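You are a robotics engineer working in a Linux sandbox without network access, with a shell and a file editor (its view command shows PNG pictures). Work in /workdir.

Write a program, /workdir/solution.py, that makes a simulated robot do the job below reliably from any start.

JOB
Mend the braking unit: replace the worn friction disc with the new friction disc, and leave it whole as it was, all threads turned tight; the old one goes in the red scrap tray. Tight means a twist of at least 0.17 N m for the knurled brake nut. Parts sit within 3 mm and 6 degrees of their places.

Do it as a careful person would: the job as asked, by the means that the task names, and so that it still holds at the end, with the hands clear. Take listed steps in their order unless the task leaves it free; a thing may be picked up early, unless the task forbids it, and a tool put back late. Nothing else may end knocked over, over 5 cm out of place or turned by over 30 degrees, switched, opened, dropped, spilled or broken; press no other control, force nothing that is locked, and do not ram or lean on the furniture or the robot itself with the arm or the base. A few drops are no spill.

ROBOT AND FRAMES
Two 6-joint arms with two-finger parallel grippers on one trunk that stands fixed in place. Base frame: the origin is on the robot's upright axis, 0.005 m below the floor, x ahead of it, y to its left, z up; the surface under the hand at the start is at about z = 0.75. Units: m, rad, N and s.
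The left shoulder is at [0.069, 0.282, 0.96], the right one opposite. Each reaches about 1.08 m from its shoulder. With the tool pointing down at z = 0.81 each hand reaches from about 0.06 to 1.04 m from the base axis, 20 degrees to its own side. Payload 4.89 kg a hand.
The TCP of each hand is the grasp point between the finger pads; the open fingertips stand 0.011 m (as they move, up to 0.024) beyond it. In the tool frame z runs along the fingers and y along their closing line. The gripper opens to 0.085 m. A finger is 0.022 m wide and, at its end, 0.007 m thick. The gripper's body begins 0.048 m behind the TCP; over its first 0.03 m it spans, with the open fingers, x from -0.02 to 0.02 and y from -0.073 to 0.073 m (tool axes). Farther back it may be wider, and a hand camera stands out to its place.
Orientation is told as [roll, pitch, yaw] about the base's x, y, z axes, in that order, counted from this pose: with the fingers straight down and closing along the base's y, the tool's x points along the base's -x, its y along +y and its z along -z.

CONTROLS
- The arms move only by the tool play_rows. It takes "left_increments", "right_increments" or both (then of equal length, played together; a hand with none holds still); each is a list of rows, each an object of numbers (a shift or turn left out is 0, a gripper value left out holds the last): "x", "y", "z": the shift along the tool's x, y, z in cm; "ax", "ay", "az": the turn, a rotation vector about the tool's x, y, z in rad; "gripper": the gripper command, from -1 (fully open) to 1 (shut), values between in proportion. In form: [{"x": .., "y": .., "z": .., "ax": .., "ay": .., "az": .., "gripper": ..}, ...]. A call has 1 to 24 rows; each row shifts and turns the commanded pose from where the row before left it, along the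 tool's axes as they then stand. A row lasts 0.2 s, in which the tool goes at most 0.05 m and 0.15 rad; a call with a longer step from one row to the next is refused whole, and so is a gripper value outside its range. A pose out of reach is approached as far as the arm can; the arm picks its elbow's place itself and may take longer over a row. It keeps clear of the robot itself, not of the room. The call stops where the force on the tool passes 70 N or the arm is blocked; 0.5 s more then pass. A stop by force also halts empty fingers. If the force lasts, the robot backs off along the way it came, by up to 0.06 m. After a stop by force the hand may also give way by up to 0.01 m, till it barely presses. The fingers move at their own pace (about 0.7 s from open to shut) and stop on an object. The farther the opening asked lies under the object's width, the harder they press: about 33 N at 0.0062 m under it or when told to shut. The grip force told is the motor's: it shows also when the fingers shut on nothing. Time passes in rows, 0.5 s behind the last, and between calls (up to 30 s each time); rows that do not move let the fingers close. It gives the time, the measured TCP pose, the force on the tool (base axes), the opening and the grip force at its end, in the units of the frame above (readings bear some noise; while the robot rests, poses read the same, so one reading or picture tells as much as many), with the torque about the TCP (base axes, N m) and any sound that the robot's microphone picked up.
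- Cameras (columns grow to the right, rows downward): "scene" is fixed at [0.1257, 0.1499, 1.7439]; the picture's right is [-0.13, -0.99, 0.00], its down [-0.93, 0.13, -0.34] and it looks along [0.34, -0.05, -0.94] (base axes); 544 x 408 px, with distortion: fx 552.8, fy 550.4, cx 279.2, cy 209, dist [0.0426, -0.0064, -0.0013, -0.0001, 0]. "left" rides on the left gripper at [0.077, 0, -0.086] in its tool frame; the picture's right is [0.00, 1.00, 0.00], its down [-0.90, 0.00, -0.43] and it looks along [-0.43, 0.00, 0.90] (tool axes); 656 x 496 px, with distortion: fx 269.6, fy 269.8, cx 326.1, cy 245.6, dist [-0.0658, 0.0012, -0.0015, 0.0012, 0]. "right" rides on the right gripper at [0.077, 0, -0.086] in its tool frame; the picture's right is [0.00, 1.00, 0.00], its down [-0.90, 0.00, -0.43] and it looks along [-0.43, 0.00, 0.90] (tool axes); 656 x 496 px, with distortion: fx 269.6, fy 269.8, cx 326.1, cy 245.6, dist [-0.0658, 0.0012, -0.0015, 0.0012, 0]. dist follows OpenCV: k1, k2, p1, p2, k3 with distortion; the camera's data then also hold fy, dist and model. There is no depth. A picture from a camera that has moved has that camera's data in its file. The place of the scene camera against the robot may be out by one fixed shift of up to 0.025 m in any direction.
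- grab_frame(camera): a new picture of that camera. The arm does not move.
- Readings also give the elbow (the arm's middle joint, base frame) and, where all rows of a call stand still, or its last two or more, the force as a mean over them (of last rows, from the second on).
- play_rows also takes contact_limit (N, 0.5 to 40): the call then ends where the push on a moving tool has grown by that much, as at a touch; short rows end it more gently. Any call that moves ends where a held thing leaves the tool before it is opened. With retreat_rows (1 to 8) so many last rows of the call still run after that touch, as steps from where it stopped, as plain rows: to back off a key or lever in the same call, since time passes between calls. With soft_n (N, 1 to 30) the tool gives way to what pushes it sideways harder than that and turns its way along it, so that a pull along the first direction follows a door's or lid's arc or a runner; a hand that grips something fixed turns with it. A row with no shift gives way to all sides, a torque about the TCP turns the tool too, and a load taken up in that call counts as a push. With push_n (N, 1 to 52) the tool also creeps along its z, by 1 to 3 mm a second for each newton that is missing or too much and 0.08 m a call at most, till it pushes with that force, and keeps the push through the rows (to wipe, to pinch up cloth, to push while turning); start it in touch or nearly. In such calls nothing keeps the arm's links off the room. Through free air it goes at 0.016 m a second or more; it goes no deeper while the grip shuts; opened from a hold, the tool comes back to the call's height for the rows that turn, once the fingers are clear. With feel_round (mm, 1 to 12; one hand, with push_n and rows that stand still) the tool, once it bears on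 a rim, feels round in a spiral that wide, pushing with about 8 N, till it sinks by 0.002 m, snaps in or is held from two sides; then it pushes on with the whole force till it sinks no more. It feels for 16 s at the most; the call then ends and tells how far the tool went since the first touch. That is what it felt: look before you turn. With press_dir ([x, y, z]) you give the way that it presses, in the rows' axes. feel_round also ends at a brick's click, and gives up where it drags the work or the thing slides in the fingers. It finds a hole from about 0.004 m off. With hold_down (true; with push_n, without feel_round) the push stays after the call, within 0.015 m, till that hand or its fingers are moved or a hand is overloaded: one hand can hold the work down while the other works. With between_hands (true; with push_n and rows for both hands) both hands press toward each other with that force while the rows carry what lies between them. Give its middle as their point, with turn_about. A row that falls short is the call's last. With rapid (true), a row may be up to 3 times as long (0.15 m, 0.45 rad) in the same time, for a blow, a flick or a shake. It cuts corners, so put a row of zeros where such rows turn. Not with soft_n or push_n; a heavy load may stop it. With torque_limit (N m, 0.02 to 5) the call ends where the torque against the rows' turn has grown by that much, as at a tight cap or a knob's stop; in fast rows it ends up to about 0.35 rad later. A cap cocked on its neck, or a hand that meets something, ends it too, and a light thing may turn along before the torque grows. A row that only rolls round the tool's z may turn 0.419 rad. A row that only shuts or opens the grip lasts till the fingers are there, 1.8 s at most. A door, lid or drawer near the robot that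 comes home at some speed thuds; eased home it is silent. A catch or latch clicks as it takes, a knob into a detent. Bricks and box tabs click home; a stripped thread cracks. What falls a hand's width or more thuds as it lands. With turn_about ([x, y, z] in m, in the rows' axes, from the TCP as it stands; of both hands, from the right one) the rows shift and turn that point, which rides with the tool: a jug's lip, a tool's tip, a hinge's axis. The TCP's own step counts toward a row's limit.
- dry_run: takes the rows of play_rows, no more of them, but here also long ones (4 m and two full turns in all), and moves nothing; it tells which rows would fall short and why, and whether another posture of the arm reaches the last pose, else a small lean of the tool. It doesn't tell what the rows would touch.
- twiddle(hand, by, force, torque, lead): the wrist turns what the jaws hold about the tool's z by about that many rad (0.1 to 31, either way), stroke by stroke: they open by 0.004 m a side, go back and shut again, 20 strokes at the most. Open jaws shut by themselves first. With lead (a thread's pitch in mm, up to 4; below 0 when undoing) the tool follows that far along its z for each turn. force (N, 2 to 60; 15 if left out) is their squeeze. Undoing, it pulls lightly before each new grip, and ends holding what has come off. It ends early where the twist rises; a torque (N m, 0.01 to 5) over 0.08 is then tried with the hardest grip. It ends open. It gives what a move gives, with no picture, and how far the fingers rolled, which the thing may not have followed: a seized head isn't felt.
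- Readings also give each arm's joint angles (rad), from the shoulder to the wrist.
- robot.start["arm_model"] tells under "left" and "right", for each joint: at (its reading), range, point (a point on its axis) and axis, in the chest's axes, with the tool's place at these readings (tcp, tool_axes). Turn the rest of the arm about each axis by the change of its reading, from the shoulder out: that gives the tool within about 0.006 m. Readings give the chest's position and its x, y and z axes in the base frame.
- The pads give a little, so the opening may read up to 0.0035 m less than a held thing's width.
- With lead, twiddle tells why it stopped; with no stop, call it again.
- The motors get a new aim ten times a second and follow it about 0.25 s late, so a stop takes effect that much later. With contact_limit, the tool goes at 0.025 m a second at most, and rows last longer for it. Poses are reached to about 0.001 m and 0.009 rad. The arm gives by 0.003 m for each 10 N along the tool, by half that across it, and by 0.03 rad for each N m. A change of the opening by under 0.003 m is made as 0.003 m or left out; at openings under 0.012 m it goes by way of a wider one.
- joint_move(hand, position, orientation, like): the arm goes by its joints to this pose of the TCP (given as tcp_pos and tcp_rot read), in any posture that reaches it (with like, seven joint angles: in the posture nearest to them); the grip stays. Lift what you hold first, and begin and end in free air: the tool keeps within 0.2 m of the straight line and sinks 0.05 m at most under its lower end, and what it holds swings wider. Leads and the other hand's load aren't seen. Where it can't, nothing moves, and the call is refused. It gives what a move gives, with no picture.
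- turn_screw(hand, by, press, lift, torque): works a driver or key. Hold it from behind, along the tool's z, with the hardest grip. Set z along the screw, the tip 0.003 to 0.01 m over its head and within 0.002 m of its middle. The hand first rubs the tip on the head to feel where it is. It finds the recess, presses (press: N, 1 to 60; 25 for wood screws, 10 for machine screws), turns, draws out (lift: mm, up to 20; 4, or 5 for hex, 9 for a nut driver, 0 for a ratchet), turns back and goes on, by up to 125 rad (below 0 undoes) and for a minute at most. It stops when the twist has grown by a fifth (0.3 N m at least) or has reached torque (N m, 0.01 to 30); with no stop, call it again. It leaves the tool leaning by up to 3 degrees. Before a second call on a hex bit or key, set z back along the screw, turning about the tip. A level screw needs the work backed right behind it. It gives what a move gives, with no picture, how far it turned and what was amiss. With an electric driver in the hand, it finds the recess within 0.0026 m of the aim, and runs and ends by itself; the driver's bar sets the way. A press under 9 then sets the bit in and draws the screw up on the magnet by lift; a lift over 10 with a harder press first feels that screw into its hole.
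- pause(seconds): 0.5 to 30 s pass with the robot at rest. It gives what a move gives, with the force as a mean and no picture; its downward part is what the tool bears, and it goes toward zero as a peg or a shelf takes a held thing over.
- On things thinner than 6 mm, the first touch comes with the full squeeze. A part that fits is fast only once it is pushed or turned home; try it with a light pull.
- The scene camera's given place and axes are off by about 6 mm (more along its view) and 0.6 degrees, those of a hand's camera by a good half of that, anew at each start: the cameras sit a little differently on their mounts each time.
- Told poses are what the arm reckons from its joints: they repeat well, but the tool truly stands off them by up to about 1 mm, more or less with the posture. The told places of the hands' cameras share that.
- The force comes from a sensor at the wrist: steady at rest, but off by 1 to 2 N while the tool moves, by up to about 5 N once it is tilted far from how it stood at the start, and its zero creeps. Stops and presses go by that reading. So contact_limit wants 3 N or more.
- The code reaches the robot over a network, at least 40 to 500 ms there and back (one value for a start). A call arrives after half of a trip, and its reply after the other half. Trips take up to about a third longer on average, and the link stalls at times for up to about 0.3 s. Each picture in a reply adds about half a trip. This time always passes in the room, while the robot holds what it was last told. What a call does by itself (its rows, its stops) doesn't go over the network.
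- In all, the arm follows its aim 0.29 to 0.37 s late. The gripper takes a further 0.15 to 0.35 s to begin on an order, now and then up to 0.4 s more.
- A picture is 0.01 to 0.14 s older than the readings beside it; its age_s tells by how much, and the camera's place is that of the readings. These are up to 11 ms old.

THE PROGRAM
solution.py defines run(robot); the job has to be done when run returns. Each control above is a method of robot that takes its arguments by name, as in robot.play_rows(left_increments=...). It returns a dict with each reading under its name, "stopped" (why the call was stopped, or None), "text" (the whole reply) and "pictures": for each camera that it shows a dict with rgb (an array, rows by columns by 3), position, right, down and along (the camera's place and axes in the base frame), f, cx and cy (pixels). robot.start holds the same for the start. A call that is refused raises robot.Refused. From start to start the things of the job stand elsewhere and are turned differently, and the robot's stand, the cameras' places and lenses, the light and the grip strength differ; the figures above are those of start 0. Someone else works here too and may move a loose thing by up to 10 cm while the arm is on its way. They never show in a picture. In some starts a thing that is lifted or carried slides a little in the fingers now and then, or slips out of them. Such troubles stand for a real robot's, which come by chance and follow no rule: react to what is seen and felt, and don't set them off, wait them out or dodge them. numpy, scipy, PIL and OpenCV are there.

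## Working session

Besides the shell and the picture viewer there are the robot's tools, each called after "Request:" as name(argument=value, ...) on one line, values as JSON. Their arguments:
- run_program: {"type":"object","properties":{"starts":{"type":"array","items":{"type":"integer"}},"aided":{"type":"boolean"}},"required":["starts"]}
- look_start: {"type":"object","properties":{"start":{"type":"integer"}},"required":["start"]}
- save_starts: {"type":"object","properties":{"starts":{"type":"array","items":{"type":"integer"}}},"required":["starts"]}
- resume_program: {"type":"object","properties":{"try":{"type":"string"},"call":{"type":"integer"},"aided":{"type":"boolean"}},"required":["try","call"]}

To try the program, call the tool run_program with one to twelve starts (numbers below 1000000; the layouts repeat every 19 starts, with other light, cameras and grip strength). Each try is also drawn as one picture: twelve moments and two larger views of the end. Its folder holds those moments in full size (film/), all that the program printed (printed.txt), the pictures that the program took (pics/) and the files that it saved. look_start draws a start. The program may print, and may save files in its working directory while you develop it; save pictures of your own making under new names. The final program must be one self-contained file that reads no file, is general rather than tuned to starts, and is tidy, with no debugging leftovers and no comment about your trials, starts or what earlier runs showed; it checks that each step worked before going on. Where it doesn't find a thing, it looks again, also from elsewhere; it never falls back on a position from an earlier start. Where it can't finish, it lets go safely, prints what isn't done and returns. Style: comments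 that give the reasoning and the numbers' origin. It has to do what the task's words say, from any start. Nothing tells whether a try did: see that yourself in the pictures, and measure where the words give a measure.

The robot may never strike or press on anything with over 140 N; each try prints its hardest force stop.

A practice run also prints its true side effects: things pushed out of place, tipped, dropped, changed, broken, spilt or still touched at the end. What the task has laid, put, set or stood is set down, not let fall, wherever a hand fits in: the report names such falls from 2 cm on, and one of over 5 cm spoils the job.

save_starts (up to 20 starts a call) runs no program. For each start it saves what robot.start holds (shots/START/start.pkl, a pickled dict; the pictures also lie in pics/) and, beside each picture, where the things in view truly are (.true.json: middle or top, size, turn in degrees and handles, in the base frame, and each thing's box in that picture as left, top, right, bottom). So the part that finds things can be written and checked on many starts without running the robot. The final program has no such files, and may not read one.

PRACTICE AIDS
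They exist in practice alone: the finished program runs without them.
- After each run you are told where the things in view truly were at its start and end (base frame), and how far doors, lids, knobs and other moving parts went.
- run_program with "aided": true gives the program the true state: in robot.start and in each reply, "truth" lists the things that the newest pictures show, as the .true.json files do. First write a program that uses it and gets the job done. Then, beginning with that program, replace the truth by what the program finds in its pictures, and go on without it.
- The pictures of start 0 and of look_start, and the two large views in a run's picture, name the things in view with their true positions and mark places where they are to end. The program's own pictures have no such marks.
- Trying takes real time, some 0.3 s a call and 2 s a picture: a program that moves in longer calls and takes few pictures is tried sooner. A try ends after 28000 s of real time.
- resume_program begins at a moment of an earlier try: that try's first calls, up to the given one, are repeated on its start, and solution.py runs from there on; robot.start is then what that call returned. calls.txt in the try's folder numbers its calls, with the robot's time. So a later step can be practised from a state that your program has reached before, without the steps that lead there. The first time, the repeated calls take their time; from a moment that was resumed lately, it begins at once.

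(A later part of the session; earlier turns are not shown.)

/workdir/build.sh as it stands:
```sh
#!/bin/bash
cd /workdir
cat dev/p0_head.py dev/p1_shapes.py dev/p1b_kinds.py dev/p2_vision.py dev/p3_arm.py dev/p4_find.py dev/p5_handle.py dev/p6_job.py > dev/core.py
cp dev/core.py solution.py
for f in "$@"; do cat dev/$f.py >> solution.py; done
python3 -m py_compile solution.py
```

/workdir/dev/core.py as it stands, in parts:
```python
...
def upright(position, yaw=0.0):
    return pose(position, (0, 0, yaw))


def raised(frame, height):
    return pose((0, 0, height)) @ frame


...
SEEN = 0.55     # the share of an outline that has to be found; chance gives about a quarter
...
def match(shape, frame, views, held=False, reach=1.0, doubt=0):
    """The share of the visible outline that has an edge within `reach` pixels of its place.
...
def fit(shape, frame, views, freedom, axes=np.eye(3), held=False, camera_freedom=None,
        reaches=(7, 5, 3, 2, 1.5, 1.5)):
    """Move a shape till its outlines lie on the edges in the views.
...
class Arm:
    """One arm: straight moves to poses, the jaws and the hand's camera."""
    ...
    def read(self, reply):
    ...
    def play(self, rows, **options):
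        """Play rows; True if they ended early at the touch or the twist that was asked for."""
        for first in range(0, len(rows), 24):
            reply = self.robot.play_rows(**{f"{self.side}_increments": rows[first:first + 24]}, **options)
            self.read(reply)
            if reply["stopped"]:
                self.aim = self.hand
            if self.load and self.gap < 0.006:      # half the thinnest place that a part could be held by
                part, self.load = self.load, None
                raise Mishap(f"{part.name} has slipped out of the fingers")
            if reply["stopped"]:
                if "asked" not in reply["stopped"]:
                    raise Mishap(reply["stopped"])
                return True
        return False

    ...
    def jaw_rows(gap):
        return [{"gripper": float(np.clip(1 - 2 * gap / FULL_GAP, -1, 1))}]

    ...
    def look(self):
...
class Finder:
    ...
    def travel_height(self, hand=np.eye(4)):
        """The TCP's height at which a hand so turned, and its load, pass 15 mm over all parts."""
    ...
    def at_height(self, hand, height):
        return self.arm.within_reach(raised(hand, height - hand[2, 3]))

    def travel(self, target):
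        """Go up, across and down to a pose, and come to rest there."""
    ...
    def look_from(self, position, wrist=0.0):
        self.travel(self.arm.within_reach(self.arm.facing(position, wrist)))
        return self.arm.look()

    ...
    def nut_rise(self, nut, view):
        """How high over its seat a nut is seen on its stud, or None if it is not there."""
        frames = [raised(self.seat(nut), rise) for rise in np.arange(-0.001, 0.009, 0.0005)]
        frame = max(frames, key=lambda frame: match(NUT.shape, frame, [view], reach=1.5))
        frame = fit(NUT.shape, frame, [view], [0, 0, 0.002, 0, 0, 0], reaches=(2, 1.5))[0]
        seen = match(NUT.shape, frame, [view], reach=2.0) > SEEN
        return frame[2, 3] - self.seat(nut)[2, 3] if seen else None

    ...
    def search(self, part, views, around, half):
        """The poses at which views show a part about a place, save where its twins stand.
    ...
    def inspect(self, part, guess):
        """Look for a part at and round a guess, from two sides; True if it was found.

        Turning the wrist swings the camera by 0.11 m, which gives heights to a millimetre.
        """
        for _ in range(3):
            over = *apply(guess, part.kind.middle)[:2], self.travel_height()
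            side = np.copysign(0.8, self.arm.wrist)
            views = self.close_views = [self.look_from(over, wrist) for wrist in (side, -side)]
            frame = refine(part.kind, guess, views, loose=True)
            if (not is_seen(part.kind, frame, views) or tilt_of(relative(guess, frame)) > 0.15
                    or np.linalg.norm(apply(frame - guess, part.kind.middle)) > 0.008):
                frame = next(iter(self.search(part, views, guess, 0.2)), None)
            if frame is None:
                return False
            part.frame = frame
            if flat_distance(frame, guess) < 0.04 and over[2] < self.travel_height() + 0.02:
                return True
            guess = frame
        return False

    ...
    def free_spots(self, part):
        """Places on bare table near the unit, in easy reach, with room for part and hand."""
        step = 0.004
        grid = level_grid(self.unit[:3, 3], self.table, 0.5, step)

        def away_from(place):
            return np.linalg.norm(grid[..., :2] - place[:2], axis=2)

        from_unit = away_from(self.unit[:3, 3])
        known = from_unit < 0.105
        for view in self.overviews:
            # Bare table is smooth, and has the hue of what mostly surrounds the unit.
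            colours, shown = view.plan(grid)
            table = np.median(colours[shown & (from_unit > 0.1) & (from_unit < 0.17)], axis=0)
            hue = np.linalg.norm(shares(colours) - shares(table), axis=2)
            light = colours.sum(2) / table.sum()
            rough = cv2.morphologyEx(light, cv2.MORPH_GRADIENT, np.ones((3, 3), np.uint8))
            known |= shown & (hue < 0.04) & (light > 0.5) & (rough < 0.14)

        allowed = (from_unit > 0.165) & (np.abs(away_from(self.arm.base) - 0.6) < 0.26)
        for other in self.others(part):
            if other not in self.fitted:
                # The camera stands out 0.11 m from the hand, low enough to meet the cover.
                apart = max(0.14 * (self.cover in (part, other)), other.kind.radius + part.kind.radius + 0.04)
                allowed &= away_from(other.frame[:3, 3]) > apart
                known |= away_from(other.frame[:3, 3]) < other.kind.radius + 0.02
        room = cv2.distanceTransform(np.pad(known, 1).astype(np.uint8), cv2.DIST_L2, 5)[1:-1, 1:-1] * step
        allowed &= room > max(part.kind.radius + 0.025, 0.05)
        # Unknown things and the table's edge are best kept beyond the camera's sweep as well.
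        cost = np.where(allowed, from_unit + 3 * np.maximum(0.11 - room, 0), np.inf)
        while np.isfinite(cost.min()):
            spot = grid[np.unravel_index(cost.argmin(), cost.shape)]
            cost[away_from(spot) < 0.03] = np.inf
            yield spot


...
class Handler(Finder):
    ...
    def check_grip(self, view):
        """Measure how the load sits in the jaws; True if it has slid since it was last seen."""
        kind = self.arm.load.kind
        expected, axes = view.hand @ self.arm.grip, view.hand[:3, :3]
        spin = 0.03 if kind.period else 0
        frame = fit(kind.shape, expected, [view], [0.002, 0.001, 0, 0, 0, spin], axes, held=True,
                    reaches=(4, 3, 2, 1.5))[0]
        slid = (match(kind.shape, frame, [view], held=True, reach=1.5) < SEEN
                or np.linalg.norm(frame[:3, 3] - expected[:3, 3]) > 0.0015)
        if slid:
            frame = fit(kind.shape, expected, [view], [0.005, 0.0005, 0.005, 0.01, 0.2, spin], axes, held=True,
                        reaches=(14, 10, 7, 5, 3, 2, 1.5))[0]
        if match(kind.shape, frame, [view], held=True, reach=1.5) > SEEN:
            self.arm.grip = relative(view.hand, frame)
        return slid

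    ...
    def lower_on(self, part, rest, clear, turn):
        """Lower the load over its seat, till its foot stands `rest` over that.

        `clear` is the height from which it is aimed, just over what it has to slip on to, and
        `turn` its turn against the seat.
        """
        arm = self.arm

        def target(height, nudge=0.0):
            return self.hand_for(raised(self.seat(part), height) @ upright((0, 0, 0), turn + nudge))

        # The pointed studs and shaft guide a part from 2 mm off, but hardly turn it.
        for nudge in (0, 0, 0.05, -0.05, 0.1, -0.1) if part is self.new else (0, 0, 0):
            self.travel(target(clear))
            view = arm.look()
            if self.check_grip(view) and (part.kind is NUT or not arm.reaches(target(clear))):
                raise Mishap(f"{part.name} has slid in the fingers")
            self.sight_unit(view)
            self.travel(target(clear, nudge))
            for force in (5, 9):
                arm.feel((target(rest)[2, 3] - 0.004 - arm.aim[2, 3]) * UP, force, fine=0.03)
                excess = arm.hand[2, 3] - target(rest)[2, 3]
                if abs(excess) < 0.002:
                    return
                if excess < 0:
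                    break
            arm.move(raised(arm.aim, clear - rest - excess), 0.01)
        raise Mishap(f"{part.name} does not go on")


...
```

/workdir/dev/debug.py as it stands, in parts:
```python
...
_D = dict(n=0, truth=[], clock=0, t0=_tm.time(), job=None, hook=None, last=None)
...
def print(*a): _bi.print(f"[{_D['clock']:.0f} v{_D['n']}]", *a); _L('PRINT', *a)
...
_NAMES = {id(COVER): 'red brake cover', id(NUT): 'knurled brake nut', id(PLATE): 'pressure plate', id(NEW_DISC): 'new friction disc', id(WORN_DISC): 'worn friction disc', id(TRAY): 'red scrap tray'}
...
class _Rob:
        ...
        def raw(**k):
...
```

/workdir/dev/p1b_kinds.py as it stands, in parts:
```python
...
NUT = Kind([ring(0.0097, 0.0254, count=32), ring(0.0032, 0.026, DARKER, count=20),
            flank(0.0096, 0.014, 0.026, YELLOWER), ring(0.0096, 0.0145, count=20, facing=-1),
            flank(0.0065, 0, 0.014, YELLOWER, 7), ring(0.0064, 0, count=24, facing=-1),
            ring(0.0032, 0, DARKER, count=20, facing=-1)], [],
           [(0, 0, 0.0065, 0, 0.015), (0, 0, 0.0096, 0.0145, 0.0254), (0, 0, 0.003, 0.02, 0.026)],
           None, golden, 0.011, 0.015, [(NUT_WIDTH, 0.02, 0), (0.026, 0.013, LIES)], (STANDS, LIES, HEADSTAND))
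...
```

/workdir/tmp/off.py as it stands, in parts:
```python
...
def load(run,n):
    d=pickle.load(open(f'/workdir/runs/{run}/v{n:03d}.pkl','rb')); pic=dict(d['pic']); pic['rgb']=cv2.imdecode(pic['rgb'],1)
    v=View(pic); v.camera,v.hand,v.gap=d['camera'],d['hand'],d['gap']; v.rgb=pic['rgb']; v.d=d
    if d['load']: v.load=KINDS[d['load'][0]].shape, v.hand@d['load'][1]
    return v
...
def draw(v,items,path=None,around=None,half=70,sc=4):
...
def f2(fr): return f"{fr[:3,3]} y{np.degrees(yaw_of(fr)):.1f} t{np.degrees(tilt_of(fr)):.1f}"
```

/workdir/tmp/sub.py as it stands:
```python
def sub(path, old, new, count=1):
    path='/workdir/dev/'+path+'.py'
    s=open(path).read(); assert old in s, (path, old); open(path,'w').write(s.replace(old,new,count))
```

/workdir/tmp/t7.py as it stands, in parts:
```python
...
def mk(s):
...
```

View /workdir/tmp/m.png

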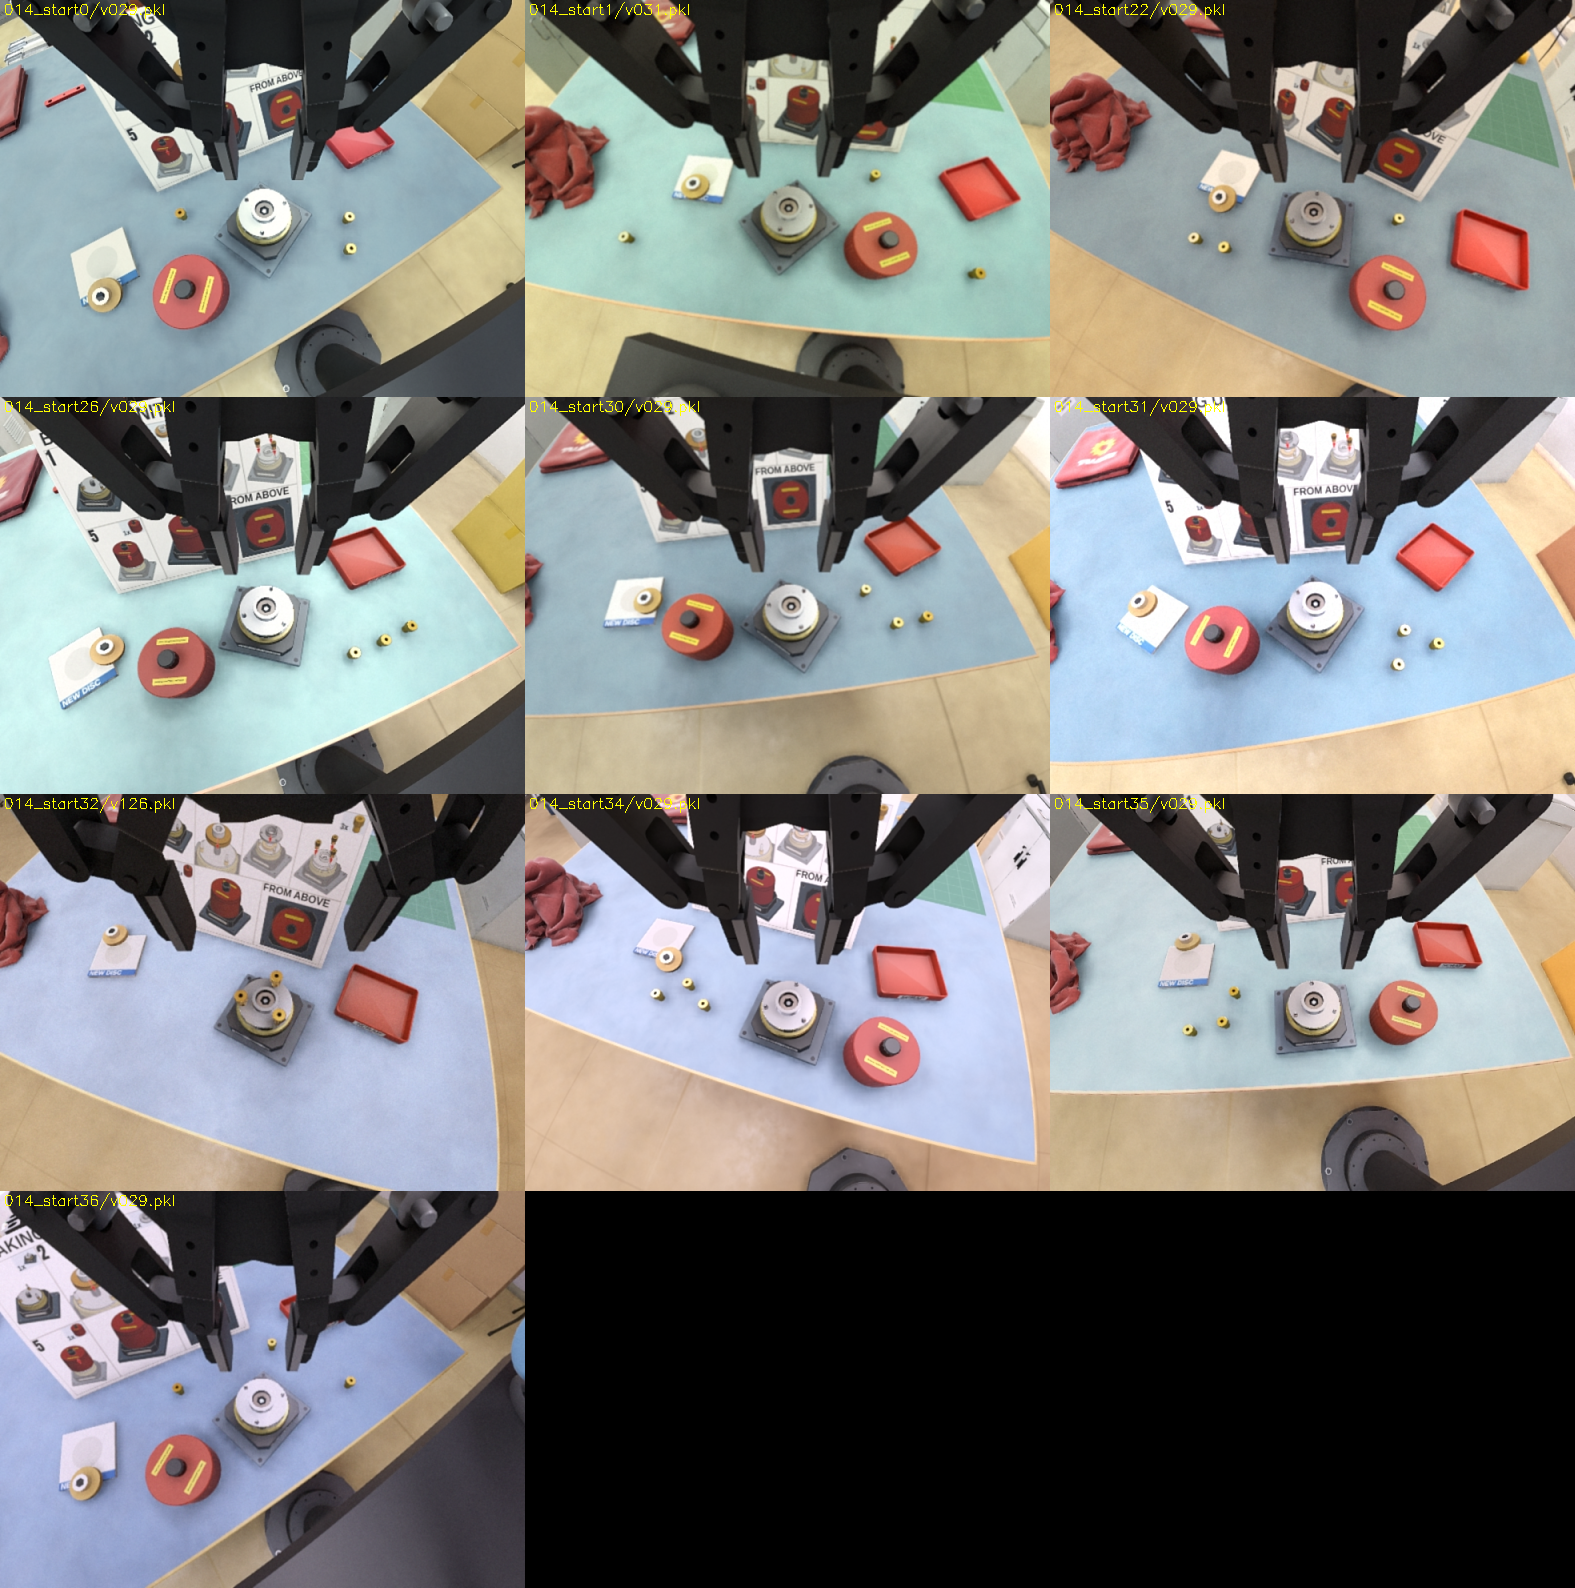

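```bash
cd /workdir && grep -h "left the tool" runs/014_*/log.txt | cut -c1-330 | head -4; cat > tmp/e.py <<'EOF'
exec(open('/workdir/tmp/sub.py').read())
sub('p3_arm','''            if self.load and self.gap < 0.006:      # half the thinnest place that a part could be held by
''','''            # No part can be held by less than 12 mm.
            if self.load and (self.gap < 0.006 or "left the tool" in self.text):
''')
sub('p4_find','''        seen = match(NUT.shape, frame, [view], reach=2.0) > SEEN
''','''        seen = match(NUT.shape, frame, [view], reach=2.0) > 0.7     # a bare stud has round outlines too
''')
sub('p4_find','''from two sides; True if it was found.

        Turning the wrist swings the camera by 0.11 m,''','''from three sides; True if it was found.

        Turning the wrist swings the camera by 0.15 m,''')
sub('p4_find','''            side = np.copysign(0.8, self.arm.wrist)
            views = self.close_views = [self.look_from(over, wrist) for wrist in (side, -side)]
''','''            side = np.copysign(1.5, self.arm.wrist)
            views = self.close_views = [self.look_from(over, wrist) for wrist in (side, 0, -side)]
''')
sub('p4_find','''        known = from_unit < 0.105
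''','''        known, in_sight = from_unit < 0.105, False
''')
sub('p4_find','''(light > 0.5) & (rough < 0.14)

''','''(light > 0.5) & (rough < 0.14)
            in_sight |= shown
        # The table is convex, so it ends where the hull of its bare part does.
        patches = cv2.connectedComponents(known.astype(np.uint8))[1]
        hull = cv2.convexHull(cv2.findNonZero(np.uint8(patches == patches[from_unit < 0.1][0])))
        inland = depth(cv2.fillConvexPoly(np.uint8(~in_sight), hull, 1))

''')
sub('p4_find','''        from_unit = away_from(self.unit[:3, 3])
''','''        def depth(region):
            return cv2.distanceTransform(np.uint8(region), cv2.DIST_L2, 5) * step

        from_unit = away_from(self.unit[:3, 3])
''')
sub('p4_find','''        known, in_sight = from_unit < 0.105, False
''','''        known, in_sight = from_unit < 0.105, np.zeros(from_unit.shape, bool)
''')
sub('p4_find','''        room = cv2.distanceTransform(np.pad(known, 1).astype(np.uint8), cv2.DIST_L2, 5)[1:-1, 1:-1] * step
''','''        room = depth(known & (from_unit < 0.49))
''')
sub('p4_find','''        # Unknown things and the table's edge are best kept beyond the camera's sweep as well.
        cost = np.where(allowed, from_unit + 3 * np.maximum(0.11 - room, 0), np.inf)
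''','''        # Unknown things are best kept beyond the camera's sweep, and round parts far from the edge.
        cost = np.where(allowed, from_unit - 3 * np.minimum(room, 0.11) - 0.8 * np.minimum(inland, 0.4), np.inf)
''')
sub('p5_handle','''        if slid:
            frame = fit(kind.shape, expected, [view], [0.005, 0.0005, 0.005, 0.01, 0.2, spin], axes, held=True,
                        reaches=(14, 10, 7, 5, 3, 2, 1.5))[0]
''','''        if slid:    # it may be anywhere down the pads, and may have swung about the jaws' line
            frames = [fit(kind.shape, view.hand @ raised(self.arm.grip, -slide), [view],
                          [0.005, 0.0005, 0.003, 0.01, swing, spin], axes, held=True)[0]
                      for slide, swing in product(np.arange(0, 0.021, 0.004), (0.01, 0.2))]
            frame = max(frames, key=lambda frame: match(kind.shape, frame, [view], held=True))
''')
sub('p5_handle','''            self.travel(target(clear))
            view = arm.look()
''','''            self.travel(self.at_height(target(clear), self.travel_height(target(clear))))
            view = arm.look()
''')
EOF
python3 tmp/e.py && cat > dev/drops.py <<'EOF'

# ======== practice harness: lets go of parts on the way, to exercise the recovery
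_H = dict(rng=None, key=None, left=None, done=set())
_P = {'the cover': 0.35, 'the pressure plate': 0.5, 'the worn disc': 0.6, 'the new disc': 0.6, 'nut': 0.3}
def _true(kind):
    return [(np.round(t['centre'], 3).tolist(), t['tilt']) for t in _D['last'].get('truth') or [] if t['name'] == _NAMES[id(kind)] and 'centre' in t]
def _hook(raw, k):
    j = _D['job']; part = j and j.arm.load; rows = k.get('left_increments')
    if _H['rng'] is None and j: _H['rng'] = np.random.default_rng(int(np.asarray(j.robot.start['pictures']['scene']['rgb']).sum()) + _SEED)
    if not part or not rows or len(k) > 1: return raw(**k)
    key = part.name, j.worn.handled and part is not j.worn
    if key not in _H['done']:
        _H['done'].add(key); _H['key'] = key
        _H['left'] = _H['rng'].uniform(0, 0.32) if _H['rng'].random() < _P.get(part.name, _P['nut']) else None
    if _H['left'] is None or _H['key'] != key: return raw(**k)
    for i, r in enumerate(rows):
        _H['left'] -= np.linalg.norm([r.get(a, 0) for a in 'xyz']) / 100
        if _H['left'] < 0: break
    else: return raw(**k)
    _H['left'] = None; i = max(i - 1, 0)
    rows = [dict(r) for r in rows[:i + 4]]; rows[i].update(Arm.jaw_rows(j.arm.gap + 0.008)[0])
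    raw(left_increments=rows); d = dict(raw(left_increments=Arm.jaw_rows(0) + [{'x': 0.0}] * 2))
    print('HARNESS drop', key, 'hand from unit', np.round(np.array(d['left_tcp_pos']) - j.unit[:3, 3], 3))
    d['stopped'] = 'the held thing left the tool'; d['text'] += '\nthe held thing left the tool'
    return d
_SEED = 0
_D['hook'] = _hook
EOF
./build.sh debug drops; cat > tmp/t14.py <<'EOF'
__name__='x'
exec(open('/workdir/tmp/t7.py').read())
import re
def job_at(run,n):
    v=load(run,n); j,_=mk(0); j.unit,j.table=v.d['unit'],v.d['table']
    for p in j.parts: p.frame=v.d['frames'][p.name]
    j.fitted={p for p in j.parts if p.name in v.d['fitted']}
    return j,v
EOF
cat > tmp/t15.py <<'EOF'
exec(open('/workdir/tmp/t14.py').read())
j,v=job_at('014_start0',70); j.arm.load=j.nuts[2]; j.arm.grip=v.d['load'][1]
print(j.check_grip(v),f2(j.arm.grip),f2(v.d['load'][1]),match(NUT.shape,v.hand@j.arm.grip,[v],held=True))
ims=[]
for r in sorted(glob.glob('/workdir/runs/014_*')):
    m=re.search(r'view v(\d+).*look_over_table',open(r+'/log.txt').read())
    if not m: continue
    j,v=job_at(r.split('/')[-1],int(m[1])); j.overviews=[v]; items=[]
    for p in (j.cover,*j.nuts,j.plate):
        j.fitted.discard(p); s=next(j.free_spots(p)); p.frame=upright(s); items.append((p.kind.shape,p.frame))
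    ims.append(cv2.resize(draw(v,items,sc=1)[::-1,::-1],None,fx=0.75,fy=0.75,interpolation=cv2.INTER_AREA))
cv2.imwrite('/workdir/tmp/m.png',np.vstack([np.hstack(ims[i:i+3]) for i in range(0,9,3)]))
EOF
python3 tmp/t15.py
```

```text
[452]    . play_rows {'left_increments': 8, 'contact_limit': 20} [0.4534, 0.1407, 0.8713] [0.0, -0.005, -0.433] F [1.0, 0.0, -0.5] Tz 0.0 gap 0.0 26.7 q6 -0.098 ['stopped in row 3 (left hand): the held thing left the tool; the commanded pose is now the measured one']
[635]    . play_rows {'left_increments': 5} [0.8464, 0.4781, 0.881] [-0.002, -0.009, 0.243] F [0.0, 0.2, -0.5] Tz 0.0 gap 0.0149 2.0 q6 -0.003 ['stopped in row 5 (left hand): the held thing left the tool; the commanded pose is now the measured one']
[635] PRINT fit the pressure plate: stopped in row 5 (left hand): the held thing left the tool; the commanded pose is now the measured one
[875]    . play_rows {'left_increments': 10} [0.7322, 0.2221, 0.8943] [0.0, -0.005, 0.037] F [-0.6, 0.8, -0.9] Tz -0.02 gap 0.0 32.6 q6 0.131 ['heard: thud', 'stopped in row 6 (left hand): the held thing left the tool; the commanded pose is now the measured one']
True [-0.0013 -0.     -0.0458] y-0.0 t0.1 [ 0.      0.     -0.0336] y-0.0 t0.0 0.7297297297297297
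```

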